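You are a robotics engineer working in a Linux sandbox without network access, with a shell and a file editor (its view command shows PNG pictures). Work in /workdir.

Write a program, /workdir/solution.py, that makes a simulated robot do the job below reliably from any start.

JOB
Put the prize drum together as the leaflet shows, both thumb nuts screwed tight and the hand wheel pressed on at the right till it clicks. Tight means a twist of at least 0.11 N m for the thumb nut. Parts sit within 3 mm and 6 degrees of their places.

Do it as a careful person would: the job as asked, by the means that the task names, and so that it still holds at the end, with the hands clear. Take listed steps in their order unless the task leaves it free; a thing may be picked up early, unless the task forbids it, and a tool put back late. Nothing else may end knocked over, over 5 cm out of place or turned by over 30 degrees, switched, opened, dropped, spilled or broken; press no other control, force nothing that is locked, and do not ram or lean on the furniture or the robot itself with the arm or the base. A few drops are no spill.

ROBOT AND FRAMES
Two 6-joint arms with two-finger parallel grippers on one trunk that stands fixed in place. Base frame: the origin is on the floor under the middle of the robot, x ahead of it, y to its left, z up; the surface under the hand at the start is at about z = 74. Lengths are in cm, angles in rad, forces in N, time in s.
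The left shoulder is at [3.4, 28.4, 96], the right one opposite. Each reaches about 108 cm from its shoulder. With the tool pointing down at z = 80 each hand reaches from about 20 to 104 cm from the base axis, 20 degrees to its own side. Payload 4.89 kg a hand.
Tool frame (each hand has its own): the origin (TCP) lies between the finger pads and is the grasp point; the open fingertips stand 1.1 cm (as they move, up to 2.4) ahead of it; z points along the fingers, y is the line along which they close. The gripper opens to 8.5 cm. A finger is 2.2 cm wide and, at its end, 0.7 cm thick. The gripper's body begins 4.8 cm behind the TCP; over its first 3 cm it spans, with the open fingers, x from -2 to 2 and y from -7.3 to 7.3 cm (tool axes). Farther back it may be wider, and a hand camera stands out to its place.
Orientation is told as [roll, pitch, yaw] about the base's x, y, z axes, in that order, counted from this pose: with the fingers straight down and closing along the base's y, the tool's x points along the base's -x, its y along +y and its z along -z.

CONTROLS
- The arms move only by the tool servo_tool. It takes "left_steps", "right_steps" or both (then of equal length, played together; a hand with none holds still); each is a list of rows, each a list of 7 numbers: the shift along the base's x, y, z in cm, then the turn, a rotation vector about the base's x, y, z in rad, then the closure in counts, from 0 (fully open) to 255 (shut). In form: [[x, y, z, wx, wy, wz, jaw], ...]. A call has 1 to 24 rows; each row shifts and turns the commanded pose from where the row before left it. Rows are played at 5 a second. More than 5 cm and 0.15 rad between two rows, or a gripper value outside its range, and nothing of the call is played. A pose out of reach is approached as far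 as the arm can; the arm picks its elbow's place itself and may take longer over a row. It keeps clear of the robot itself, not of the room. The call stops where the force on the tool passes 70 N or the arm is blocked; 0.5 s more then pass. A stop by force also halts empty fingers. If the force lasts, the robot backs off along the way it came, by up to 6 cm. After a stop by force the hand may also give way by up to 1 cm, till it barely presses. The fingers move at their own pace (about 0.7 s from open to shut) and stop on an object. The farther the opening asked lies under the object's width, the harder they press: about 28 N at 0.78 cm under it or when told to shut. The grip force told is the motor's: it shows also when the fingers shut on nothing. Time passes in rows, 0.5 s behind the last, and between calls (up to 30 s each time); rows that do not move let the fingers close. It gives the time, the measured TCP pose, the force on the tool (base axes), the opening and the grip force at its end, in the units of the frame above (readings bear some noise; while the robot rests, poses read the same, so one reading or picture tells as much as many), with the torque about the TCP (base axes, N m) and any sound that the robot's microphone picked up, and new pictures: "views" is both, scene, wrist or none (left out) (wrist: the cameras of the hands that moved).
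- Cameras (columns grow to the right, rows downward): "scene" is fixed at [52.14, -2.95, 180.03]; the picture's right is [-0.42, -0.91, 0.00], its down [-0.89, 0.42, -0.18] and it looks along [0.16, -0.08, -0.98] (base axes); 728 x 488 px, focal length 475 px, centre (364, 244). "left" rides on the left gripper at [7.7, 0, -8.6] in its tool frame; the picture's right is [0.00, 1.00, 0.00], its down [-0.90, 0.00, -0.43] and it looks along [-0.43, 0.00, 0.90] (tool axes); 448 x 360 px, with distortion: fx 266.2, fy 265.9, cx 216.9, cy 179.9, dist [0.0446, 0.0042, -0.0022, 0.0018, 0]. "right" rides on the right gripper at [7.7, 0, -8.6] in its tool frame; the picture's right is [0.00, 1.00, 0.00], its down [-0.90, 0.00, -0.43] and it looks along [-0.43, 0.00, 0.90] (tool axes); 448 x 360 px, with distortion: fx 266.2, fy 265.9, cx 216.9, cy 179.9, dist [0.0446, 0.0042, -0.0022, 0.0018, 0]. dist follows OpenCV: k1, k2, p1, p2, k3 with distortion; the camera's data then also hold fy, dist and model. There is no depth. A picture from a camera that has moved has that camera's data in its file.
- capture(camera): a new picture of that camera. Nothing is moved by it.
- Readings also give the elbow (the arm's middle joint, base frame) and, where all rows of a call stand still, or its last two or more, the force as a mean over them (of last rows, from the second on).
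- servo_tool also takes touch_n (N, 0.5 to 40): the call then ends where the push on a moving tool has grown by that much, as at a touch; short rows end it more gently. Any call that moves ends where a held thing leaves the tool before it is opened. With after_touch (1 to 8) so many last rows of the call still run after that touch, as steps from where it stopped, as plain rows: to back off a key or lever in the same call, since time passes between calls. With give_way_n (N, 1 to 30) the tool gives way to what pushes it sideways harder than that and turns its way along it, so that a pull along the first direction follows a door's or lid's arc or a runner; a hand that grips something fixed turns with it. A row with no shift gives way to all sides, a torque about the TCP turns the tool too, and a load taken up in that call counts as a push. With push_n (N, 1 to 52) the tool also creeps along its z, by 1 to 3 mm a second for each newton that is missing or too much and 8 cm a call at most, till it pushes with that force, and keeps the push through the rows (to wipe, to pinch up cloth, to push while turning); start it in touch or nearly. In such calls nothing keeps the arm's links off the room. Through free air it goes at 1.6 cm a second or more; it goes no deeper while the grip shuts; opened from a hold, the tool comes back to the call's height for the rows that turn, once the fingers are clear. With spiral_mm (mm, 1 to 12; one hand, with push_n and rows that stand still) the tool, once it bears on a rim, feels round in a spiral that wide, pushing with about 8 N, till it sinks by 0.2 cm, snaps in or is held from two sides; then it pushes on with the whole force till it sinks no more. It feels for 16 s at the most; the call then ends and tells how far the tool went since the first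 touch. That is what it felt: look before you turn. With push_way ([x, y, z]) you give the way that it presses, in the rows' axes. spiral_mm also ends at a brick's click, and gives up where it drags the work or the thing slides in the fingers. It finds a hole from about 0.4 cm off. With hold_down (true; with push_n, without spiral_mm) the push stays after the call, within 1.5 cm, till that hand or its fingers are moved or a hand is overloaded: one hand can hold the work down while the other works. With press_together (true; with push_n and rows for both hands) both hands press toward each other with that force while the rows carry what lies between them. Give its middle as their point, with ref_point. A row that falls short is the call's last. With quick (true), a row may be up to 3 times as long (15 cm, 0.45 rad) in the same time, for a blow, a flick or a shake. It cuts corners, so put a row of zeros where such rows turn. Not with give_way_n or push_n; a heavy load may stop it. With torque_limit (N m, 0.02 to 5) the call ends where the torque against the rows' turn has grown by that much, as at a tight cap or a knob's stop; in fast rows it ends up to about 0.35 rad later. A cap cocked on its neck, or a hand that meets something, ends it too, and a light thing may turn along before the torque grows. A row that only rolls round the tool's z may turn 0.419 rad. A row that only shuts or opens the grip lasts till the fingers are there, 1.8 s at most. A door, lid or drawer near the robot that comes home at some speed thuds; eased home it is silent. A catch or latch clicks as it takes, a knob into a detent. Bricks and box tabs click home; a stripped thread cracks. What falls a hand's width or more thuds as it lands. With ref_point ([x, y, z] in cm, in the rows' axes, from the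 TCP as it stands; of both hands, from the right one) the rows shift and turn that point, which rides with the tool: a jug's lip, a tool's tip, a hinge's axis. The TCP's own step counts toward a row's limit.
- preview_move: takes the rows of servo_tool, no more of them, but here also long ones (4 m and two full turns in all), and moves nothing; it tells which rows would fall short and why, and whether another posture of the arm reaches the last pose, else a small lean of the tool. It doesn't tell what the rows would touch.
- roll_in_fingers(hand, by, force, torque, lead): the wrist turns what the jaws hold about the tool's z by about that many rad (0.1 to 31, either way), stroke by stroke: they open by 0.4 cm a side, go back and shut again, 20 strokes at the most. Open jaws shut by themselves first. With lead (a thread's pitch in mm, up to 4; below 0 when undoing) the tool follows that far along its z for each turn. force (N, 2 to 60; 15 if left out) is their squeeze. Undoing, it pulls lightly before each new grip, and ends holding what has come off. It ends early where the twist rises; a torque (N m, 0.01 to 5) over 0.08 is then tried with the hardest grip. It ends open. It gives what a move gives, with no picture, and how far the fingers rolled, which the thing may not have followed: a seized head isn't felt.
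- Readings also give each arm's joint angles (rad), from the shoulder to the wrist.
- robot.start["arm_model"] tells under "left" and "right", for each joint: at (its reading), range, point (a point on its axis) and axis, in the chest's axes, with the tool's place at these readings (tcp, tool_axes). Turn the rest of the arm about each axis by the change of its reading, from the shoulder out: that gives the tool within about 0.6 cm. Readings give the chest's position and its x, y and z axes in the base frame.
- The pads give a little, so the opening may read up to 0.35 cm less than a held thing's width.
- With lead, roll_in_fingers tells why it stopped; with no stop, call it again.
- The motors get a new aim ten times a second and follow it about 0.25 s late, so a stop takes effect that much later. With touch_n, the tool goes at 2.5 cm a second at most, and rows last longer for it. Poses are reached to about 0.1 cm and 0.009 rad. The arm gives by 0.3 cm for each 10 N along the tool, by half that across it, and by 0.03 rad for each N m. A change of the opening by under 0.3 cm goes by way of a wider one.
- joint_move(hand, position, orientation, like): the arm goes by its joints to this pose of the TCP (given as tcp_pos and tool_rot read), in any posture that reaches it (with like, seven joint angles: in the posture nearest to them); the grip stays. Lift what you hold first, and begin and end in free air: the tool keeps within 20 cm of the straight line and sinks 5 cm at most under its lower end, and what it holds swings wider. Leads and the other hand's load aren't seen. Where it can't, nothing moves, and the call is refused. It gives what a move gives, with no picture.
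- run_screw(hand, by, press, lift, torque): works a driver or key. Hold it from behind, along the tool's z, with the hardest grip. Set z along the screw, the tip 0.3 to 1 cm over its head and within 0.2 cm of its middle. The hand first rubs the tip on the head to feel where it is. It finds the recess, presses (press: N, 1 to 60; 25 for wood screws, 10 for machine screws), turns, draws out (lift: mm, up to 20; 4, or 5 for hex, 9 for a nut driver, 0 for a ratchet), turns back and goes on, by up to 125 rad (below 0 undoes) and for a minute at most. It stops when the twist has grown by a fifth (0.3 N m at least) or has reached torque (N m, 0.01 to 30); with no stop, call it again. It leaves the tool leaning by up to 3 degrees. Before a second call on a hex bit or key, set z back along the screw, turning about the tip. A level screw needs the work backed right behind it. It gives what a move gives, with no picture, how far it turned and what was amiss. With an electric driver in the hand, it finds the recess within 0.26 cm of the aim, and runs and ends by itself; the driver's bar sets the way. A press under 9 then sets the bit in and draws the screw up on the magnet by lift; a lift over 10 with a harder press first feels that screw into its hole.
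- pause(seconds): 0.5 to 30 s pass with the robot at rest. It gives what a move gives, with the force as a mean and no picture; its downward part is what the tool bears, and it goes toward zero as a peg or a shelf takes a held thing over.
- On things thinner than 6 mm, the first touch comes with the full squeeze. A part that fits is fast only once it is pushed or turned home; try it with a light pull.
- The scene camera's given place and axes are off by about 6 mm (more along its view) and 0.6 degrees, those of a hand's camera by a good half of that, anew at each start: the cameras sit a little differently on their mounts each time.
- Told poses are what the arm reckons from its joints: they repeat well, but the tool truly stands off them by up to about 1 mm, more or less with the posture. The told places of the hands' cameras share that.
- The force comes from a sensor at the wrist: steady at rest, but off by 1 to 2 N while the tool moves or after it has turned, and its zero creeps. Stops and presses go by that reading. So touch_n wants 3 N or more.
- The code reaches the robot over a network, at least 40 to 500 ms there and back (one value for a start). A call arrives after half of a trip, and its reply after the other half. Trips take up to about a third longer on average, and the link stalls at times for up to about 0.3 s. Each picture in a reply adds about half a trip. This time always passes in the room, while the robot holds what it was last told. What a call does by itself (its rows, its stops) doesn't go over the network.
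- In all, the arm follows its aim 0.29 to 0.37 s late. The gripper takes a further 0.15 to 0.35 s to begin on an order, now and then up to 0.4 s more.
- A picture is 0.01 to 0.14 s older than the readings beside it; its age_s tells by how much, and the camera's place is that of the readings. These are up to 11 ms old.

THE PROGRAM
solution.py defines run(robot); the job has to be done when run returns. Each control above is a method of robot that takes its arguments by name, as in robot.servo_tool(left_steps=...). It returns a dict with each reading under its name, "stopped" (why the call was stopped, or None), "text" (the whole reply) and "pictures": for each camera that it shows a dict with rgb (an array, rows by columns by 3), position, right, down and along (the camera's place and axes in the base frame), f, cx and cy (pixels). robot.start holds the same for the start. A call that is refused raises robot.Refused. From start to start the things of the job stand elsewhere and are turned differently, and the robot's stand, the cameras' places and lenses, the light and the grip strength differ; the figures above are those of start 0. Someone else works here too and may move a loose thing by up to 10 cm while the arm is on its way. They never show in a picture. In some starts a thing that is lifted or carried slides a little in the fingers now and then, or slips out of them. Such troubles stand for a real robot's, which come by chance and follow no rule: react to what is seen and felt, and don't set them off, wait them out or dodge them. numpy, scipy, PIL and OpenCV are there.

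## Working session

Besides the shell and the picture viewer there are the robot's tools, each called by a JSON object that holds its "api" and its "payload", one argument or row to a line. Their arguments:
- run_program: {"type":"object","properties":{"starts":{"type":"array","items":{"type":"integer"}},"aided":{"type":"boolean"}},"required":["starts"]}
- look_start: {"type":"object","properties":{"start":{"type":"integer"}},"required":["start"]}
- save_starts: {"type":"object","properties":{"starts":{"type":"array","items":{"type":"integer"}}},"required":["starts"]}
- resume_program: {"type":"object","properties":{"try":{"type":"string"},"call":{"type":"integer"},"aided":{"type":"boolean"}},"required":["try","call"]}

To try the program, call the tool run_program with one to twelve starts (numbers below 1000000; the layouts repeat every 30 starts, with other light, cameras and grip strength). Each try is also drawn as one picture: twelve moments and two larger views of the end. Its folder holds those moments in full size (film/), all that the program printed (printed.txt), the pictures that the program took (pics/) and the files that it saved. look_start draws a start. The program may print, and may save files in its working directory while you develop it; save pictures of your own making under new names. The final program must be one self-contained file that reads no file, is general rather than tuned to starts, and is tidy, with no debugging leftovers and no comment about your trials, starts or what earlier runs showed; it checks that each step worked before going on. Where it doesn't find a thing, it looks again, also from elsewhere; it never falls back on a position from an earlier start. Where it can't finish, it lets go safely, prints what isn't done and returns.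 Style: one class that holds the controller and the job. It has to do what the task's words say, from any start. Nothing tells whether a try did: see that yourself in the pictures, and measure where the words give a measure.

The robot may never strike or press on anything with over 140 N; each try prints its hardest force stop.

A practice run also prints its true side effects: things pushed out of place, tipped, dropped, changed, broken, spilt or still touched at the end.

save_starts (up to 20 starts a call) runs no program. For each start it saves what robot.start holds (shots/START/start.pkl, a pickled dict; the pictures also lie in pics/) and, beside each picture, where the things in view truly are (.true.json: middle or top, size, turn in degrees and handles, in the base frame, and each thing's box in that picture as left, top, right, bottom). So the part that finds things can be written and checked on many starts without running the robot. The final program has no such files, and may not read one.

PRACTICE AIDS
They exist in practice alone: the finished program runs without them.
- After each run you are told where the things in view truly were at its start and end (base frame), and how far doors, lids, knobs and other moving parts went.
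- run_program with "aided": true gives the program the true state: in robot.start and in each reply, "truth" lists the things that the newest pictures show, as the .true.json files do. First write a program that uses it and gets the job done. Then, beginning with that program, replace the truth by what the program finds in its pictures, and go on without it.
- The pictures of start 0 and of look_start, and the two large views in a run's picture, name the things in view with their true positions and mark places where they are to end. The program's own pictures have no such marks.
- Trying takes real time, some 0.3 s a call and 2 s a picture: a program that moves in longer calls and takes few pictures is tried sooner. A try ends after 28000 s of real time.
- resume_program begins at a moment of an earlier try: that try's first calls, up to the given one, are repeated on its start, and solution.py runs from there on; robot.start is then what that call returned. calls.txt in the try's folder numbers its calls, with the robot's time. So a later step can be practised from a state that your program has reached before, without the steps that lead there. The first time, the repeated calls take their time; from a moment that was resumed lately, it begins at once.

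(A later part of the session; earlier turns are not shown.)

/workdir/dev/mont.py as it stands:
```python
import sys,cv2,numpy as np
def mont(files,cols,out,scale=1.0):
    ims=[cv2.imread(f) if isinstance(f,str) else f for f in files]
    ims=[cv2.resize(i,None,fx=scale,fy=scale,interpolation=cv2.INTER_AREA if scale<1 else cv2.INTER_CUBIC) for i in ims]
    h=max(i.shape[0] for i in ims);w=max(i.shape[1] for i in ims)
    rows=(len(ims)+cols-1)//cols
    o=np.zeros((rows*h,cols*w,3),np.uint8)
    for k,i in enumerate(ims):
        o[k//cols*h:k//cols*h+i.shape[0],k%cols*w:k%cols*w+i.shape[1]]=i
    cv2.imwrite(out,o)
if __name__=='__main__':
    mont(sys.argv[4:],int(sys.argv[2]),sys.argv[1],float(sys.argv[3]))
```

View /workdir/v/m.png

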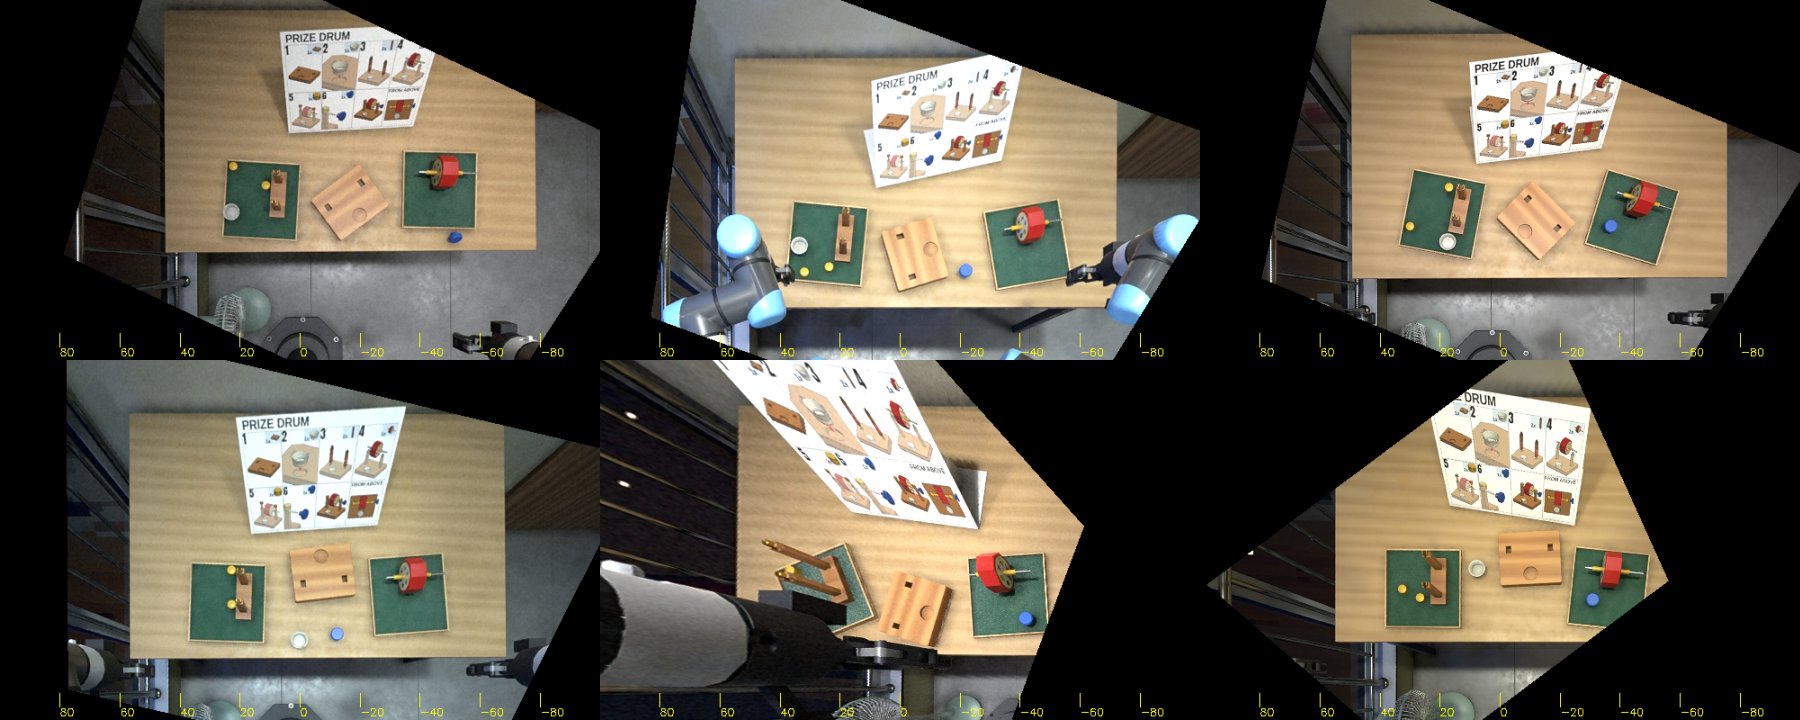

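```bash
cd /workdir; ls; ls src dev; wc -l src/*.py; cat src/a_head.py src/b_shapes.py src/c_parts.py
```

```text
dev
pics
runs
shots
solution.py
src
start0
v
dev:
col.py
data.py
dims.py
e1.py
e2.py
e3.py
e4.py
e5.py
e6.py
e7.py
e8.py
lay.py
lib0.py
mont.py
mounts.pkl
rect.py
t1.py
t2.py
t3.py
t4.py
t5.py

src:
a_head.py
b_shapes.py
c_parts.py
d_vision.py
e_find.py
   74 src/a_head.py
   46 src/b_shapes.py
   88 src/c_parts.py
  183 src/d_vision.py
  125 src/e_find.py
  516 total
"""Puts the prize drum together as its leaflet shows.

Lengths are in cm and angles in rad.  A pose is a 4 x 4 matrix in the robot's base frame.
"""
import itertools
import math

import cv2
import numpy as np
from scipy.spatial.transform import Rotation

X, Y, Z = np.eye(3)
DEG = math.pi / 180
TABLE = 74.0
FELT = TABLE + 0.8
HANDS = ("left", "right")


# ---------------------------------------------------------------------------- geometry

def unit(v):
    return v / np.maximum(np.linalg.norm(v, axis=-1, keepdims=True), 1e-12)


def turn(vector):
    return Rotation.from_rotvec(vector).as_matrix()


def turn_between(a, b):
    """The rotation vector that takes the axes a to the axes b."""
    return Rotation.from_matrix(b @ a.T).as_rotvec()


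def angle(a, b):
    return math.acos(np.clip(unit(a) @ unit(b), -1, 1))


def pose(position=(0, 0, 0), axes=np.eye(3)):
    result = np.eye(4)
    result[:3, :3], result[:3, 3] = axes, position
    return result


def flat(x, y, z, yaw):
    return pose((x, y, z), turn(Z * yaw))


def yaw_of(frame):
    return math.atan2(frame[1, 0], frame[0, 0])


def inverse(frame):
    return pose(-frame[:3, :3].T @ frame[:3, 3], frame[:3, :3].T)


def apply(frame, points):
    return np.asarray(points, float) @ frame[:3, :3].T + frame[:3, 3]


def shifted(frame, shift):
    return pose(frame[:3, 3] + shift, frame[:3, :3])


def turned(frame, vector, pivot):
    spin = turn(vector)
    return pose(pivot + spin @ (frame[:3, 3] - pivot), spin @ frame[:3, :3])


def along(direction, hint):
    """Axes whose z is the direction and whose x lies as near to the hint as it can."""
    z = unit(direction)
    y = unit(np.cross(z, hint))
    return np.stack([np.cross(y, z), y, z], 1)


# ---------------------------------------------------------------------------- shapes

def circle(radius, z, sides=32, x=0.0, y=0.0):
    a = (np.arange(sides) + 0.5) * 2 * math.pi / sides
    return np.stack([x + radius * np.cos(a), y + radius * np.sin(a), np.full(sides, z)], 1)


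def oblong(wide, deep, z, x=0.0, y=0.0):
    return np.array([[x + i * wide / 2, y + j * deep / 2, z] for i, j in ((1, 1), (-1, 1), (-1, -1), (1, -1))])


def closed(ring):
    return np.vstack([ring, ring[:1]])


def solid(foot, top, colour=None, frame=np.eye(4), drawn=True):
    """The convex body between two rings: its faces, and its edges with the two faces at each."""
    foot, top = apply(frame, foot), apply(frame, top)
    n, middle = len(foot), (foot + top).mean(0) / 2
    i, j = np.arange(n), np.roll(np.arange(n), -1)
    caps = [np.cross(ring[1] - ring[0], ring[2] - ring[0]) for ring in (foot, top)]
    normals = unit(np.vstack([np.cross(foot[j] - foot, top - foot), caps]))
    anchors = np.vstack([foot, foot[0], top[0]])
    normals *= np.sign(((anchors - middle) * normals).sum(1))[:, None]
    faces = np.stack([np.r_[i, i, i], np.r_[np.full(n, n), np.full(n, n + 1), np.roll(i, 1)]], 1)
    return dict(normals=normals, offsets=(normals * anchors).sum(1), faces=faces, colour=colour, drawn=drawn,
                starts=np.vstack([foot, top, foot]), ends=np.vstack([foot[j], top[j], top]),
                sharp=(normals[faces[:, 0]] * normals[faces[:, 1]]).sum(1) < 0.8,
                corners=np.vstack([foot, top]), middle=middle)


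def block(wide, deep, z0, z1, x=0.0, y=0.0, **more):
    return solid(oblong(wide, deep, z0, x, y), oblong(wide, deep, z1, x, y), **more)


def lathe(profile, sides=32, **more):
    """The bodies that a list of (radius, height) sweeps round the z axis."""
    return [solid(circle(r0, z0, sides), circle(r1, z1, sides), **more)
            for (r0, z0), (r1, z1) in zip(profile, profile[1:]) if z1 > z0]


def shape(solids=(), rims=(), lining=None):
    """A thing's model: convex bodies, and the rims of its hollows with the colour inside them."""
    return dict(solids=list(solids), rims=list(rims), lining=lining)

# ---------------------------------------------------------------------------- the kit

BASE_TOP = 2.8
SOCKETS = (np.array([6.8, 3.0, 0.8]), np.array([-6.8, 3.0, 0.8]))
RECESS = np.array([0.0, -5.2, 2.2])
AXLE = np.array([0.0, 3.0, 11.3])
RACK_HOLES = (np.array([5.5, -2.5, 0.8]), np.array([5.5, 6.5, 0.8]))
STUD_TOP = 12.28
LONG_END, SHORT_END, SLEEVE_END = 10.38, 8.13, 5.87


def half_stud(side):
    a = np.linspace(0.59, math.pi - 0.59, 6)
    ring = np.stack([0.79 * np.cos(a), side * 0.79 * np.sin(a), np.zeros(6)], 1)
    return solid(ring + 11.24 * Z, ring + STUD_TOP * Z)


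MODELS = dict(
    leaflet=shape([solid(oblong(42, 0.3, 0, 0, -9.5), oblong(42, 0.3, 26.5, 0, 8.0), "white"),
                   solid(oblong(42, 19, 0), oblong(42, 2, 26, 0, 8.7), drawn=False)]),
    tray=shape([], [closed(oblong(24, 25, 1.4))], "green"),
    rack=shape([block(5, 15, 0.8, 2.4, 5.5, 2.0, colour="timber")]),
    base=shape([block(19.9, 16.9, 0, BASE_TOP, colour="timber")],
               [closed(oblong(1.66, 2.26, BASE_TOP, *socket[:2])) for socket in SOCKETS]
               + [closed(circle(2.35, BASE_TOP, 24, *RECESS[:2]))]),
    dish=shape(lathe([(2.13, 0), (2.71, 2.25)], colour="white")),
    post=shape([block(1.6, 2.2, 0, 10.1, colour="brown"), half_stud(1), half_stud(-1)]
               + [block(1.6, 0.66, 10.1, 11.24, 0, side * 0.77, colour="brown") for side in (1, -1)]),
    drum=shape(lathe([(5.0, -2.5), (5.19, -2.3), (5.19, 2.3), (5.0, 2.5)], 8, colour="red")
               + lathe([(0.63, -SLEEVE_END), (0.63, -2.5)], 16, colour="yellow")
               + lathe([(0.63, 2.5), (0.63, SLEEVE_END)], 16, colour="yellow")
               + lathe([(0.39, -SHORT_END), (0.39, -SLEEVE_END)], 16)
               + lathe([(0.39, SLEEVE_END), (0.39, LONG_END)], 16)),
    nut=shape(lathe([(1.35, 0), (1.35, 1.72)], colour="yellow"), [closed(circle(0.8, 0, 16))]),
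    wheel=shape(lathe([(0.96, 0), (0.96, 1.4), (1.8, 1.4), (2.09, 1.65), (2.09, 2.6), (1.8, 2.92)], colour="blue")))

# For each kind of thing: its colour, the radius and height of the patch that it shows from above, the middle
# of its body, and the ways it can rest (a tilt in degrees about its x and y, and the yaws that look different).
KINDS = dict(
    leaflet=dict(colour="white", radius=12, height=8, middle=0, rests=[(0, 0, range(-130, -49, 8))]),
    tray=dict(colour="green", radius=11, height=1, middle=0, rests=[(0, 0, range(-135, -44, 6))]),
    base=dict(colour="timber", radius=8, height=2.8, middle=0, rests=[(0, 0, range(0, 360, 6))]),
    dish=dict(colour="white", radius=2.5, height=2, middle=1.1,
              rests=[(0, 0, [0]), (180, 0, [0]), (76, 0, range(0, 360, 20))]),
    post=dict(colour="brown", radius=1.5, height=1.5, middle=6.0,
              rests=[(90, 0, range(0, 360, 8)), (0, 90, range(0, 360, 8)), (0, 0, range(0, 180, 15))]),
    drum=dict(colour="red", radius=3.5, height=7, middle=0,
              rests=[(90, 0, range(0, 360, 6)), (49, 0, range(0, 360, 10)), (122, 0, range(0, 360, 10))]),
    nut=dict(colour="yellow", radius=1.3, height=1.5, middle=0.9,
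             rests=[(0, 0, [0]), (180, 0, [0]), (90, 0, range(0, 360, 20))]),
    wheel=dict(colour="blue", radius=2, height=2.2, middle=2.1,
               rests=[(0, 0, [0]), (57, 0, range(0, 360, 20)), (180, 0, [0])]))


def resting(kind, rest, x, y, floor, yaw):
    """The pose of a thing that rests on a floor with the middle of its body over x, y."""
    axes = turn(Z * yaw) @ turn(np.array([rest[0], rest[1], 0]) * DEG)
    lowest = min([(body["corners"] @ axes[2]).min() for body in MODELS[kind]["solids"]] or [0])
    return pose((x - axes[0, 2] * KINDS[kind]["middle"], y - axes[1, 2] * KINDS[kind]["middle"], floor - lowest), axes)


def middle_of(kind, frame):
    return apply(frame, KINDS[kind]["middle"] * Z)


def fingertip(width):
    """How far ahead of the TCP the fingers end at this opening."""
    return math.sqrt(5.715 ** 2 - (width / 2 - 0.6) ** 2) - 3.28


def pads(width):
    """The outline, in the tool frame, that the finger pads show against what lies beyond them."""
    path = np.array([[1.1, 0.6, 0], [1.1, 0, 0], [-1.1, 0, 0], [-1.1, 0, -3.73], [-1.1, 0.4, -3.73]])
    path += [0.03, 0.495 * width + 0.015, fingertip(width) - 0.085]
    return shape([], [path, path * [1, -1, 1]])


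def fingers(width):
    """Bodies, in the tool frame, that cover all that the hand's camera sees of the gripper."""
    tip, bodies = fingertip(width), []
    for side in (1, -1):
        bodies.append(solid(oblong(2.5, 2.3, tip - 3.9, 0, side * (width / 2 + 1.05)),
                            oblong(2.5, 1.0, tip + 0.1, 0, side * (width / 2 + 0.4))))
        bodies.append(solid(oblong(4.2, 6.0, -8.0, 0, side * 3.4),
                            oblong(4.2, 3.0, tip - 3.6, 0, side * (width / 2 + 1.3))))
    return bodies
```

```bash
cd /workdir; cat src/d_vision.py src/e_find.py
```

```text
# ---------------------------------------------------------------------------- pictures

def project(view, points):
    """Pixels of points in the base frame, and their depths."""
    local = apply(inverse(view["camera"]), points)
    depth = np.maximum(local[..., 2], 1e-3)
    x, y = local[..., 0] / depth, local[..., 1] / depth
    k1, k2, p1, p2, k3 = view["dist"]
    r2 = np.minimum(x * x + y * y, 4.0)
    gain = 1 + r2 * (k1 + r2 * (k2 + r2 * k3))
    bent = np.stack([x * gain + 2 * p1 * x * y + p2 * (r2 + 2 * x * x),
                     y * gain + p1 * (r2 + 2 * y * y) + 2 * p2 * x * y], -1)
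    return bent * view["focal"] + view["centre"], local[..., 2]


def framed(view, pixels, margin):
    height, width = view["rgb"].shape[:2]
    return ((pixels >= margin) & (pixels <= np.array([width, height]) - 1 - margin)).all(-1)


def sample(image, pixels):
    pixels = pixels.astype(np.float32)
    return cv2.remap(image, pixels[..., 0], pixels[..., 1], cv2.INTER_LINEAR, borderMode=cv2.BORDER_REPLICATE)


def hidden(eye, points, frame, solids):
    """Which points the bodies at this pose hide from the eye."""
    back = inverse(frame)
    eye, points = apply(back, eye), apply(back, points)
    result = np.zeros(len(points), bool)
    for body in solids:
        start = body["normals"] @ eye - body["offsets"] + 0.012
        slope = (points - eye) @ body["normals"].T
        cross = -start / np.where(np.abs(slope) < 1e-9, 1e-9, slope)
        enters = np.where(slope < 0, cross, 0).max(1)
        leaves = np.where(slope >= 0, cross, 1).min(1)
        result |= enters < np.minimum(leaves, 1)
    return result


def outline(view, model, frame, screens=(), step=3.0):
    """Points on the edges of a thing that this view shows, with their pixels and outward normals."""
    eye = view["camera"][:3, 3]
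    local = apply(inverse(frame), eye)
    starts, ends, inner, colours = [], [], [], []
    for body in model["solids"]:
        facing = (body["normals"] @ local > body["offsets"])[body["faces"]]
        rim = facing[:, 0] != facing[:, 1]
        keep = (rim | (facing.all(1) & body["sharp"])) & body["drawn"]
        starts.append(body["starts"][keep])
        ends.append(body["ends"][keep])
        inner.append(np.tile(body["middle"], (keep.sum(), 1)))
        colours += [body["colour"] if outer else None for outer in rim[keep]]
    for path in model["rims"]:
        starts.append(path[:-1])
        ends.append(path[1:])
        inner.append(np.tile(path.mean(0), (len(path) - 1, 1)))
        colours += [model["lining"]] * (len(path) - 1)
    starts, ends, inner = (apply(frame, np.vstack(v)) for v in (starts, ends, inner))
    length = np.linalg.norm(project(view, starts)[0] - project(view, ends)[0], axis=1)
    count = np.clip(np.round(length / step), 1, 60).astype(int)
    edge = np.repeat(np.arange(len(count)), count)
    share = (np.arange(len(edge)) - np.repeat(np.cumsum(count) - count, count) + 0.5) / count[edge]
    way = (ends - starts)[edge]
    points = starts[edge] + way * share[:, None]
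    pixels, depth = project(view, points)
    tangent = unit(project(view, points + 0.01 * unit(way))[0] - pixels)
    normals = tangent[:, ::-1] * [1, -1]
    normals *= np.sign(((pixels - project(view, inner[edge])[0]) * normals).sum(1, keepdims=True) + 1e-9)
    keep = framed(view, pixels, 3) & (depth > 2)
    for place, solids in [(frame, model["solids"]), *view["screens"], *screens]:
        keep[keep] = ~hidden(eye, points[keep], place, solids)
    points, pixels, normals = points[keep], pixels[keep], normals[keep]
    pull = np.stack([((project(view, points + 0.01 * axis)[0] - pixels) * normals).sum(1) / 0.01
                     for axis in (X, Y, Z)], 1)
    return dict(points=points, pixels=pixels, normals=normals, pull=pull, edge=edge[keep], share=share[keep],
                weights=np.minimum(length / count / step, 1)[edge][keep],
                colours=np.array(colours, object)[edge][keep])


def edge_profiles(view, line, reach):
    """How much of an edge the picture shows at each half pixel along the normals of an outline."""
    offsets = np.arange(-round(2 * reach) - 4, round(2 * reach) + 5) / 2
    across = line["pixels"][:, None] + line["normals"][:, None] * offsets[None, :, None]
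    side = (line["normals"][:, ::-1] * [1, -1])[:, None]
    rgb = sum(sample(view["rgb"], across + side * s) for s in (-1, 0, 1)) / 3
    slope = rgb[:, 2:] - rgb[:, :-2]
    grey = slope.mean(2, keepdims=True)
    size = np.sqrt(grey[..., 0] ** 2 + 4 * ((slope - grey) ** 2).sum(2))
    light = cv2.blur(rgb.mean(2), (13, 1))[:, 1:-1] + 15
    return size[:, 3:-3], (size / light)[:, 3:-3], across[:, 4:-4]


def nearest_edges(view, line, reach):
    """For each point of an outline, how far outward the picture's edge lies, and how clear it is."""
    size, contrast, _ = edge_profiles(view, line, reach + 1)
    offsets = (np.arange(size.shape[1]) - size.shape[1] // 2) / 2
    peak = np.zeros(size.shape, bool)
    peak[:, 2:-2] = (size[:, 2:-2] >= size[:, 1:-3]) & (size[:, 2:-2] > size[:, 3:-1])
    merit = peak * contrast / (contrast + 0.12) * np.exp(-0.5 * (offsets / (0.6 * reach)) ** 2)
    row, best = np.arange(len(size)), np.clip(merit.argmax(1), 2, size.shape[1] - 3)
    before, at, after = (size[row, best + k] for k in (-2, 0, 2))
    fine = np.clip((before - after) / np.minimum(2 * (before - 2 * at + after), -1e-6), -0.5, 0.5)
    clear = np.clip((contrast[row, best] - 0.025) / 0.08, 0, 1) * (merit[row, best] > 0)
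    return offsets[best] + fine, clear


def rows_of(line, axes, pivot):
    """Pixels that an outline moves outward for shifts along, and turns about, these axes."""
    return np.hstack([line["pull"] @ axes, np.cross(line["points"] - pivot, line["pull"]) @ axes])


def moved(frame, step, axes, pivot):
    return shifted(turned(frame, axes @ step[3:], pivot), axes @ step[:3])



def fit(views, things, reaches=(3, 2, 1.5), mount=None):
    """Moves things till their outlines lie on the edges in the views.

    A thing may shift along and turn about its "axes" by about its "spread".  With the spread of a
    camera's mount, the views' camera is moved too and its correction is returned.
    """
    spread = np.concatenate([thing["spread"] for thing in things] + [np.zeros(6) if mount is None else mount])
    total, correction = np.zeros(len(spread)), np.eye(4)
    for reach in reaches:
        rows, misses, weights, owners = [], [], [], []
        for view, (k, thing) in itertools.product(views, enumerate(things)):
            others = [(other["frame"], other["model"]["solids"]) for other in things if other is not thing]
            line = outline(view, thing["model"], thing["frame"], others)
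            if len(line["pixels"]) == 0:
                continue
            miss, clear = nearest_edges(view, line, reach)
            row = np.zeros((len(miss), len(spread)))
            row[:, 6 * k:6 * k + 6] = rows_of(line, thing["axes"], apply(thing["frame"], thing["pivot"]))
            row[:, -6:] = -rows_of(line, view["camera"][:3, :3], view["camera"][:3, 3])
            rows.append(row * spread)
            misses.append(miss)
            weights.append(np.stack([line["weights"], clear], 1))
            owners.append(np.full(len(miss), k))
        if not rows:
            break
        rows, misses, owners = np.vstack(rows), np.concatenate(misses), np.concatenate(owners)
        length, clear = np.vstack(weights).T
        step = np.zeros(len(spread))
        for scale in np.geomspace(reach, 0.3 * reach, 5):
            weight = length * clear / (1 + ((misses - rows @ step) / scale) ** 2) ** 2
            step = np.linalg.solve(rows.T @ (rows * weight[:, None]) + np.eye(len(step)),
                                   rows.T @ (weight * misses) - total)
        total += step
        near = clear * (np.abs(misses - rows @ step) < 0.9)
        step *= spread
        for k, thing in enumerate(things):
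            pivot = apply(thing["frame"], thing["pivot"])
            thing["frame"] = moved(thing["frame"], step[6 * k:6 * k + 6], thing["axes"], pivot)
            thing["length"] = length[owners == k].sum()
            thing["support"] = (length * near)[owners == k].sum() / max(thing["length"], 1)
        change = pose(step[-6:-3], turn(step[-3:]))
        correction = correction @ change
        for view in views:
            view["camera"] = view["camera"] @ change
    return correction


def calibrate(view, width):
    """A hand camera's true place on its tool, from where it shows the finger pads, and how well they fit."""
    view = dict(view, screens=[])
    target = thing_of(pads(width), view["tool"], np.zeros(6))
    line = outline(view, target["model"], target["frame"])
    contrast = edge_profiles(view, line, 30)[1]
    contrast = cv2.blur(contrast / (contrast + 0.15), (5, 1))
    shifts = np.array(list(itertools.product(*[np.arange(-0.9, 0.91, 0.06)] * 2, np.arange(-1.35, 1.36, 0.15))))
    places = np.clip(np.round(60 - 2 * shifts @ (line["pull"] @ view["camera"][:3, :3]).T).astype(int), 0, 120)
    scores = contrast[np.arange(len(contrast)), places].mean(1) - 0.02 * (shifts ** 2).sum(1)
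    view["camera"] = view["camera"] @ pose(shifts[scores.argmax()])
    fit([view], [target], (3, 2, 1.5, 1.5), np.array([1, 1, 1, 0.002, 0.002, 0.004]))
    return inverse(view["tool"]) @ view["camera"], target["support"]


def thing_of(model, frame, spread, axes=np.eye(3), pivot=(0, 0, 0)):
    return dict(model=model, frame=frame, spread=np.array(spread, float), axes=axes, pivot=pivot,
                support=0.0, length=0.0)


def ramp(value, low, high):
    return np.clip((value - low) / (high - low), 0, 1)


def chroma(rgb):
    logs = np.log(cv2.GaussianBlur(rgb, (0, 0), 0.8) + 6)
    return logs[..., 0] - logs[..., 1], logs[..., 1] - logs[..., 2]


def wood_cast(rgb):
    """The colour in which a camera shows the table's wood."""
    u, v = chroma(rgb)
    wood = (u > 0.03) & (u < 0.45) & (v > 0.15) & (v < 0.75) & (rgb.mean(2) > 50)
    return (np.median(u[wood]), np.median(v[wood])) if wood.sum() > 2000 else (0.15, 0.29)


def tints(rgb, cast):
    """How much each pixel looks like each of the kit's colours, from 0 to 1."""
    u, v = (channel - zero for channel, zero in zip(chroma(rgb), cast))
    light = rgb.mean(2) / np.percentile(rgb[::4, ::4].mean(2), 75)
    red, blue = ramp(u, 0.28, 0.45), ramp(-v, 0.48, 0.62)
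    yellow = ramp(v - 1.2 * np.maximum(u - 0.05, 0), 0.18, 0.35)
    green = ramp(0.8 * v - u, 0.08, 0.2) * ramp(-u, 0.12, 0.25)
    plain = (1 - red) * (1 - yellow) * (1 - green) * (1 - blue)
    maps = dict(red=red, blue=blue * ramp(-u, 0.1, 0.25), yellow=yellow, green=green,
                white=plain * ramp(-v, 0.08, 0.15) * ramp(light, 0.4, 0.7), timber=plain * ramp(u, 0.02, 0.09),
                brown=plain * ramp(u, -0.08, 0.08) * ramp(-light, -0.7, -0.5),
                ground=np.maximum(green, plain * ramp(v, -0.18, -0.1) * ramp(light, 0.15, 0.3)))
    return {name: image.astype(np.float32) for name, image in maps.items()}


def edge_field(rgb):
    """The picture's edges as vectors of up to unit length, at twice the angle of their normals."""
    smooth = cv2.GaussianBlur(rgb, (0, 0), 0.7)
    grey = smooth.mean(2, keepdims=True)
    image = np.dstack([grey, 2 * (smooth - grey)])
    dx, dy = cv2.Sobel(image, -1, 1, 0) / 8, cv2.Sobel(image, -1, 0, 1) / 8
    floor = (0.04 * (cv2.blur(grey, (7, 7)) + 15)) ** 2
    field = np.dstack([(dx * dx - dy * dy).sum(2), (2 * dx * dy).sum(2)])
    return field / ((dx * dx + dy * dy).sum(2) + floor)[..., None]


def evidence(maps, line, pixels, gap):
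    """How much each point of an outline, at these pixels, has an edge, and its colour only on its inner side."""
    nx, ny = line["normals"].T
    score = (sample(maps["edges"], pixels) * np.stack([nx * nx - ny * ny, 2 * nx * ny], 1)).sum(-1)
    for colour in set(line["colours"]) - {None}:
        own = line["colours"] == colour
        step = gap * line["normals"][own]
        score[:, own] += sample(maps[colour], pixels[:, own] - step) - sample(maps[colour], pixels[:, own] + step)
    return score * framed(maps, pixels, 1)


def search(view, model, frames, shifts, grain):
    """Tries a thing at the frames, each moved by each shift; gives (score, pose) for each frame, the best first."""
    blur = max(0.6 * grain * view["focal"][0] / np.linalg.norm(frames[0][:3, 3] - view["camera"][:3, 3]), 0.7)
    colours = {body["colour"] for body in model["solids"]} | {model["lining"]}
    maps = {name: cv2.GaussianBlur(view[name], (0, 0), blur) for name in colours - {None} | {"edges"}}
    maps.update(rgb=view["rgb"], edges=maps["edges"] * max(0.8 * blur, 1))
    found = []
    for frame in frames:
        line = outline(view, model, frame, step=max(3, 1.5 * blur))
        if len(line["points"]) > 3:
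            pixels = project(view, line["points"] + shifts[:, None])[0]
            scores = evidence(maps, line, pixels, 1 + blur) @ line["weights"] / (line["weights"].sum() + 4)
            found.append((scores.max(), shifted(frame, shifts[scores.argmax()])))
    return sorted(found, key=lambda entry: -entry[0])


def grid(radius, grain, first=X, second=Y):
    steps = np.arange(-round(radius / grain), round(radius / grain) + 1) * grain
    return np.array([a * first + b * second for a in steps for b in steps if math.hypot(a, b) < radius + grain / 2])


def patches(view, kind):
    """Places on the table, the likeliest first, where the view shows a patch of a thing's colour and size."""
    size = KINDS[kind]
    points = np.stack(np.meshgrid(np.arange(30, 125, 0.5), np.arange(-80, 65, 0.5), TABLE + size["height"],
                                  indexing="ij"), -1)[:, :, 0]
    pixels, depth = project(view, points)
    seen = framed(view, pixels, 1) & (depth > 3)
    for place, solids in view["screens"]:
        seen[seen] = ~hidden(view["camera"][:3, 3], points[seen], place, solids)
    colour, ground = (sample(view[name], pixels) * seen for name in (size["colour"], "ground"))

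    def mean(image, radius):
        return cv2.blur(image, (2 * round(1.77 * radius) + 1,) * 2)

    wide = 1.3 * size["radius"] + 2
    score = (mean(colour, size["radius"]) - mean(colour, wide)) * ramp(mean(ground, wide), 0.1, 0.3)
    places = []
    while len(places) < 6 and score.max() > 0.1:
        places.append(points[np.unravel_index(score.argmax(), score.shape)])
        score[np.linalg.norm(points - places[-1], axis=2) < 1.8 * size["radius"]] = 0
    return places


def judge(view, thing):
    """Rates a fitted thing: its "match" is the mean evidence on its outline, its "merit" also grows with its length."""
    line = outline(view, thing["model"], thing["frame"])
    scores = evidence(view, line, line["pixels"][None], 2)[0] if len(line["points"]) else np.zeros(0)
    length = line["weights"].sum()
    thing["match"] = scores @ line["weights"] / (length + 4)
    thing["merit"] = (thing["match"] + thing["support"] - 0.8) * math.sqrt(length)
    return thing


def recognise(view, kind, place, floor, radius, rests=None):
    """The pose of the thing of this kind that rests within the radius of the place, as the view shows it."""
    model, grain = MODELS[kind], max(KINDS[kind]["radius"] / 10, radius / 8, 0.25)
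    middle, things = KINDS[kind]["middle"] * Z, []
    for rest in rests or KINDS[kind]["rests"]:
        frames = [resting(kind, rest, place[0], place[1], floor, yaw * DEG) for yaw in rest[2]]
        for _, frame in search(view, model, frames, grid(radius, grain), grain)[:8 if kind == "base" else 3]:
            spins = [turned(frame, Z * yaw * DEG, apply(frame, middle)) for yaw in (0, -2.5, 2.5)[:len(frames)]]
            for _, frame in search(view, model, spins, grid(grain, grain / 3), grain / 3)[:1]:
                thing = thing_of(model, frame, (1, 1, 0.1, 0.01, 0.01, 0.1), pivot=middle)
                fit([view], [thing])
                things.append(dict(judge(view, thing), kind=kind, rest=rest))
    usual = KINDS[kind]["rests"][0]
    return max(things, key=lambda thing: thing["merit"] + 0.3 * (thing["rest"] is usual), default=None)
```

```bash
cd /workdir; cat dev/data.py dev/lay.py dev/t5.py dev/lib0.py; cat solution.py | head -80
```

```text
import pickle,sys,glob,os
import numpy as np,cv2
sys.path.insert(0,'/workdir/dev')
from mont import mont
exec(''.join(open(f).read() for f in sorted(glob.glob('/workdir/src/[a-f]_*.py'))))
np.set_printoptions(suppress=True,linewidth=200,precision=3)
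MOUNT0=pose((7.67,0,-8.66),np.array([[0,1,0],[-.9027,0,-.4303],[-.4303,0,.9027]]).T)
def mkview(c,mount=None,width=8.5):
    A=np.c_[c['right'],c['down'],c['along']]; U,_,V=np.linalg.svd(A); cam=pose(c['position'],U@V)
    v=dict(rgb=c['rgb'].astype(np.float32),camera=cam,dist=np.array(c.get('dist',np.zeros(5))),focal=np.array([c['f'],c.get('fy',c['f'])]),centre=np.array([c['cx'],c['cy']]),screens=[])
    if 'dist' in c:
        v['tool']=cam@inverse(MOUNT0)
        if mount is not None: v['camera']=v['tool']@mount
        if 'fingers' in globals(): v['screens']=[(v['tool'],fingers(width))]
    return v
def load(s):
    L=pickle.load(open(f'/workdir/runs/011_start{s}/log.pkl','rb'))
    T={}
    for n,h,c,r in L:
        for t in r['truth']:
            if not any(t['centre']==u['centre'] for u in T.setdefault(t['name'],[])): T[t['name']].append(t)
    return {n:c for n,h,c,r in L},T
def draw(view,items,scale=3,crop=None,gain=1.3):
    im=cv2.resize(np.clip(view['rgb'][:,:,::-1]*gain,0,255).astype(np.uint8),None,fx=scale,fy=scale,interpolation=cv2.INTER_CUBIC)
    P=[]
    for model,frame in items:
        l=outline(view,model,frame); P.append(l['pixels'])
        for p in l['pixels']: cv2.circle(im,tuple(int(x) for x in ((p+0.5)*scale-0.5)*16),12,(255,255,0),-1,cv2.LINE_AA,4)
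    P=np.vstack(P)
    if crop and len(P):
        a=np.maximum(P.min(0)-crop,0)*scale; b=(P.max(0)+crop)*scale
        im=im[int(a[1]):int(b[1]),int(a[0]):int(b[0])]
    return im
def tp(t,z): return flat(t['centre'][0],t['centre'][1],z,t['yaw']*DEG)
def calib(s,h):
    P,T=load(s); tray={'left':'drum post tray','right':'drum wheel tray'}[h]
    V=[mkview(c) for n,c in P.items() if n.startswith(h+'_cal')]
    th=[thing_of('tray',tp(T[tray][0],74),[1,1,0.02,0,0,0.05])]
    return MOUNT0@fit(V,th,(7,5,4,3,2,1.5,1.5),np.array([.4,.4,.4,.008,.008,.008])),th[0]
def calibb(s,h):
    P,T=load(s)
    V=[mkview(c) for n,c in P.items() if n.startswith(h+'_base')]
    th=[thing_of('base',tp(T['drum base'][0],74),[1,1,0.02,0,0,0.05])]
    return MOUNT0@fit(V,th,(7,5,4,3,2,1.5,1.5),np.array([.4,.4,.4,.008,.008,.008])),th[0]
MM={}
def mount(s,h):
    if (s,h) not in MM:
        r=pickle.load(open(f'/workdir/shots/{s}/start.pkl','rb')); MM[s,h]=calibrate(mkview(r['pictures'][h]),8.52)
    return MM[s,h][0]
def logpics(run):
    return {n:(h,c,r) for n,h,c,r in pickle.load(open(f'/workdir/runs/{run}/log.pkl','rb'))}
def mount(s,h):
    if (s,h) not in MM:
        try:
            P,T=load(s); C=[c for n,c in P.items() if n.startswith(h+'_base') or n.startswith(h+'_cal')][:5]
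        except FileNotFoundError:
            C=[pickle.load(open(f'/workdir/shots/{s}/start.pkl','rb'))['pictures'][h]]
        E=[calibrate(mkview(c),8.52) for c in C]; p=np.array([e[0][:3,3] for e in E])
        MM[s,h]=E[np.abs(p-np.median(p,0)).sum(1).argmin()]
    return MM[s,h][0]
def drumframe(t):
    a=(t['yaw']-244)*DEG; d=np.array([np.cos(a),np.sin(a),0]); return pose(np.array(t['centre'])-1.15*d,along(d,Z))
def full(v,cast=None):
    v.update(tints(v['rgb'],cast or wood_cast(v['rgb'])),edges=edge_field(v['rgb'])); return v
def scenes():
    from lay import layout
    for s in (0,4,5,11,22): yield s,load(s)[0]['scene'],load(s)[1]
    for d in sorted(glob.glob('/workdir/runs/012_start*')):
        L=pickle.load(open(d+'/log.pkl','rb')); s=int(d.split('start')[1]); T=layout(s%30)
        yield s,L[0][2],T
import json,glob,numpy as np
def layout(s):
    T={}
    for f in glob.glob(f'/workdir/shots/{s}/pics/*.true.json'):
        J=json.load(open(f))
        J=J if isinstance(J,list) else J.get('things',J)
        for t in J:
            if not any(t['centre']==u['centre'] for u in T.setdefault(t['name'],[])): T[t['name']].append(t)
    return T
if __name__=='__main__':
  for s in range(30):
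    T=layout(s)
    def g(n,yaw=False): return ' '.join('(%.0f,%.0f%s)'%(t['centre'][0],t['centre'][1],(',%.0f'%t['yaw']) if yaw else '') for t in T.get(n,[])) or '-'
    print(s,'B',g('drum base',1),'Lf',g('leaflet',1) if 'leaflet' in T else [g(k,1) for k in T if 'leaf' in k],'P',g('drum post'),'D',g('prize drum',1),'W',g('hand wheel'),[round(t['tilt']) for t in T.get('hand wheel',[])],'N',g('thumb nut'),'d',g('catch dish'))
from data import *
import time
ims=[]
NM=dict(leaflet='prize drum leaflet',base='drum base',drum='prize drum',nut='thumb nut',dish='catch dish',wheel='hand wheel')
for s,c,T in scenes():
    t0=time.time(); v=full(mkview(c)); items=[]; out=f'{s}: '
    for kind in ('leaflet','tray','base','drum','dish','nut','wheel'):
        tr=T.get(NM.get(kind),[]) if kind!='tray' else T.get('drum post tray',[])+T.get('drum wheel tray',[])
        out+='\n   '+kind+' '
        best=None
        for p in patches(v,kind)[:{'leaflet':2,'tray':3,'base':2,'nut':4}.get(kind,3)]:
            th=recognise(v,kind,p,74 if kind in('leaflet','tray','base') else 74.5,{'leaflet':12,'tray':6,'base':5,'drum':3}.get(kind,1.2),KINDS[kind]['rests'][:1])
            if th is None: continue
            m=middle_of(kind,th['frame']); t=min(tr,key=lambda t:np.hypot(*(t['centre'][:2]-m[:2])),default=None)
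            e=np.hypot(*(t['centre'][:2]-m[:2])) if t else -1
            dy=(yaw_of(th['frame'])/DEG-t['yaw']+180)%360-180 if t and kind in('leaflet','tray','base') else (math.atan2(*th['frame'][1::-1,2])/DEG-t['yaw']+244+180)%360-180 if kind=='drum' and t else 0
            out+=f"[e{e:.1f} y{dy:.0f} m{th['match']:.2f} s{th['support']:.2f}] "
            if th['match']>0.5: items.append((th['model'],th['frame']))
            if best is None or th['merit']>best['merit']: best=th
        if kind=='leaflet' and best: v['screens'].append((best['frame'],best['model']['solids']))
    print(out.replace('\n   ',' '),round(time.time()-t0,1))
    v['screens']=[]; ims.append(draw(v,items,1))
mont(ims[:6],3,'/workdir/v/m.png',0.9)
import numpy as np, cv2, pickle, math
from scipy.spatial.transform import Rotation as Rot
R0=np.diag([-1.,1,-1])
def rot(rpy): return Rot.from_euler('xyz',rpy).as_matrix()@R0
def rpy(R): return Rot.from_matrix(R@R0.T).as_euler('xyz')
def Rz(a): return Rot.from_euler('z',a).as_matrix()
def Ry(a): return Rot.from_euler('y',a).as_matrix()
def Rx(a): return Rot.from_euler('x',a).as_matrix()
CAM=np.array([7.7,0,-8.6]); LOOK=np.array([-0.43,0,0.903])
class B:
    def __init__(s,robot):
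        s.r=robot; s.last=robot.start; s.jaw={'left':0,'right':0}; s.n=0; s.log=[]
        s.cmd={h:s.pose(h) for h in('left','right')}
    def pose(s,h): return np.array(s.last[h+'_tcp_pos']),rot(s.last[h+'_tool_rot'])
    def go(s,h,p,R=None,jaw=None,v=4.0,w=0.14,views='none',**kw):
        p0,Rr=s.pose(h)
        if R is None:R=Rr
        if jaw is not None: s.jaw[h]=jaw
        d=np.array(p)-p0; rv=Rot.from_matrix(R@Rr.T).as_rotvec()
        n=max(1,math.ceil(np.linalg.norm(d)/v),math.ceil(np.linalg.norm(rv)/w))
        rows=[list(map(float,[*(d/n),*(rv/n),s.jaw[h]]))]*n
        while rows:
            k=dict(kw); k[h+'_steps']=rows[:24]; rows=rows[24:]
            if views!='none' and not rows:k['views']=views
            s.last=s.r.servo_tool(**k)
            if s.last['stopped']: print('STOP',s.last['stopped']); break
        e=np.linalg.norm(s.pose(h)[0]-p)
        if e>0.3: print('short',h,e)
        return s.last
    def snap(s,h,name):
        r=s.r.capture(camera=h)
        pic=r['pictures'][h]
        cv2.imwrite(f'x_{name}.png',pic['rgb'][:,:,::-1])
        s.log.append((name,h,pic,{k:v for k,v in r.items() if k!='pictures'}))
        return r
    def view(s,h,target,dist,yaw,pitch,name):
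        R=Rz(yaw)@Ry(pitch)@R0
        p=np.array(target)-R@(CAM+LOOK*dist)
        s.go(h,p,R); s.r.pause(seconds=0.5); return s.snap(h,name)
    def say(s,h,tag=''):
        r=s.last
        extra=[l for l in r['text'].split('\n') if not l.startswith(('t:','left_','right_','chest','left joints','right joints'))]
        print(tag,h[0],'t',r['t'],r[h+'_tcp_pos'],r[h+'_tool_rot'],'F',r[h+'_contact_force'],'M',r[h+'_ft_torque'],'w',r[h+'_gripper_width'],r[h+'_grasp_force'],[e[:110] for e in extra])
    def rows(s,h,rows,tag='',**kw):
        kw[h+'_steps']=[list(map(float,list(r)+[0]*(6-len(r))))+[s.jaw[h]] for r in rows]
        s.last=s.r.servo_tool(**kw); s.say(h,tag); return s.last
    def grip(s,h,j,tag='grip'):
        s.jaw[h]=j; return s.rows(h,[[0,0,0]],tag)
    def truth(s,n=None,show=True):
        T=s.r.capture(camera='scene')['truth']
        if show: print('  TRUTH',[(t['name'][-5:],t['centre'],t['yaw'],t['tilt']) for t in T if 'tray' not in t['name'] and 'leaf' not in t['name'] and (n is None or n in t['name'])])
        return [t for t in T if n is None or t['name']==n]
def D(deg): return Rz(np.radians(deg))@R0
class Tap:
    def __init__(s,r): s.r=r; s.start=r.start; s.Refused=r.Refused
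    def __getattr__(s,n):
        def f(**k):
            r=getattr(s.r,n)(**k)
            ex=[l[:160] for l in r['text'].split('\n') if not l.startswith(('t:','left_','right_','chest','left joints','right joints','taken','stopped in'))]
            if ex: print('   >>',n,ex)
            return r
        return f
import numpy as np, cv2, pickle, math
from scipy.spatial.transform import Rotation as Rot
R0=np.diag([-1.,1,-1])
def rot(rpy): return Rot.from_euler('xyz',rpy).as_matrix()@R0
def rpy(R): return Rot.from_matrix(R@R0.T).as_euler('xyz')
def Rz(a): return Rot.from_euler('z',a).as_matrix()
def Ry(a): return Rot.from_euler('y',a).as_matrix()
def Rx(a): return Rot.from_euler('x',a).as_matrix()
CAM=np.array([7.7,0,-8.6]); LOOK=np.array([-0.43,0,0.903])
class B:
    def __init__(s,robot):
        s.r=robot; s.last=robot.start; s.jaw={'left':0,'right':0}; s.n=0; s.log=[]
        s.cmd={h:s.pose(h) for h in('left','right')}
    def pose(s,h): return np.array(s.last[h+'_tcp_pos']),rot(s.last[h+'_tool_rot'])
    def go(s,h,p,R=None,jaw=None,v=4.0,w=0.14,views='none',**kw):
        p0,Rr=s.pose(h)
        if R is None:R=Rr
        if jaw is not None: s.jaw[h]=jaw
        d=np.array(p)-p0; rv=Rot.from_matrix(R@Rr.T).as_rotvec()
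        n=max(1,math.ceil(np.linalg.norm(d)/v),math.ceil(np.linalg.norm(rv)/w))
        rows=[list(map(float,[*(d/n),*(rv/n),s.jaw[h]]))]*n
        while rows:
            k=dict(kw); k[h+'_steps']=rows[:24]; rows=rows[24:]
            if views!='none' and not rows:k['views']=views
            s.last=s.r.servo_tool(**k)
            if s.last['stopped']: print('STOP',s.last['stopped']); break
        e=np.linalg.norm(s.pose(h)[0]-p)
        if e>0.3: print('short',h,e)
        return s.last
    def snap(s,h,name):
        r=s.r.capture(camera=h)
        pic=r['pictures'][h]
        cv2.imwrite(f'x_{name}.png',pic['rgb'][:,:,::-1])
        s.log.append((name,h,pic,{k:v for k,v in r.items() if k!='pictures'}))
        return r
    def view(s,h,target,dist,yaw,pitch,name):
        R=Rz(yaw)@Ry(pitch)@R0
        p=np.array(target)-R@(CAM+LOOK*dist)
        s.go(h,p,R); s.r.pause(seconds=0.5); return s.snap(h,name)
    def say(s,h,tag=''):
        r=s.last
        extra=[l for l in r['text'].split('\n') if not l.startswith(('t:','left_','right_','chest','left joints','right joints'))]
        print(tag,h[0],'t',r['t'],r[h+'_tcp_pos'],r[h+'_tool_rot'],'F',r[h+'_contact_force'],'M',r[h+'_ft_torque'],'w',r[h+'_gripper_width'],r[h+'_grasp_force'],[e[:110] for e in extra])
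    def rows(s,h,rows,tag='',**kw):
        kw[h+'_steps']=[list(map(float,list(r)+[0]*(6-len(r))))+[s.jaw[h]] for r in rows]
        s.last=s.r.servo_tool(**kw); s.say(h,tag); return s.last
    def grip(s,h,j,tag='grip'):
        s.jaw[h]=j; return s.rows(h,[[0,0,0]],tag)
    def truth(s,n=None,show=True):
        T=s.r.capture(camera='scene')['truth']
        if show: print('  TRUTH',[(t['name'][-5:],t['centre'],t['yaw'],t['tilt']) for t in T if 'tray' not in t['name'] and 'leaf' not in t['name'] and (n is None or n in t['name'])])
        return [t for t in T if n is None or t['name']==n]
def D(deg): return Rz(np.radians(deg))@R0
class Tap:
    def __init__(s,r): s.r=r; s.start=r.start; s.Refused=r.Refused
    def __getattr__(s,n):
        def f(**k):
            r=getattr(s.r,n)(**k)
            ex=[l[:160] for l in r['text'].split('\n') if not l.startswith(('t:','left_','right_','chest','left joints','right joints','taken','stopped in'))]
            if ex: print('   >>',n,ex)
            return r
        return f
def run(robot):
    b=B(robot)
    b.go('left',[35,38,108],R0); b.go('right',[35,-42,108],R0); b.snap('scene','scene')
    pickle.dump(b.log,open('log.pkl','wb'))
```

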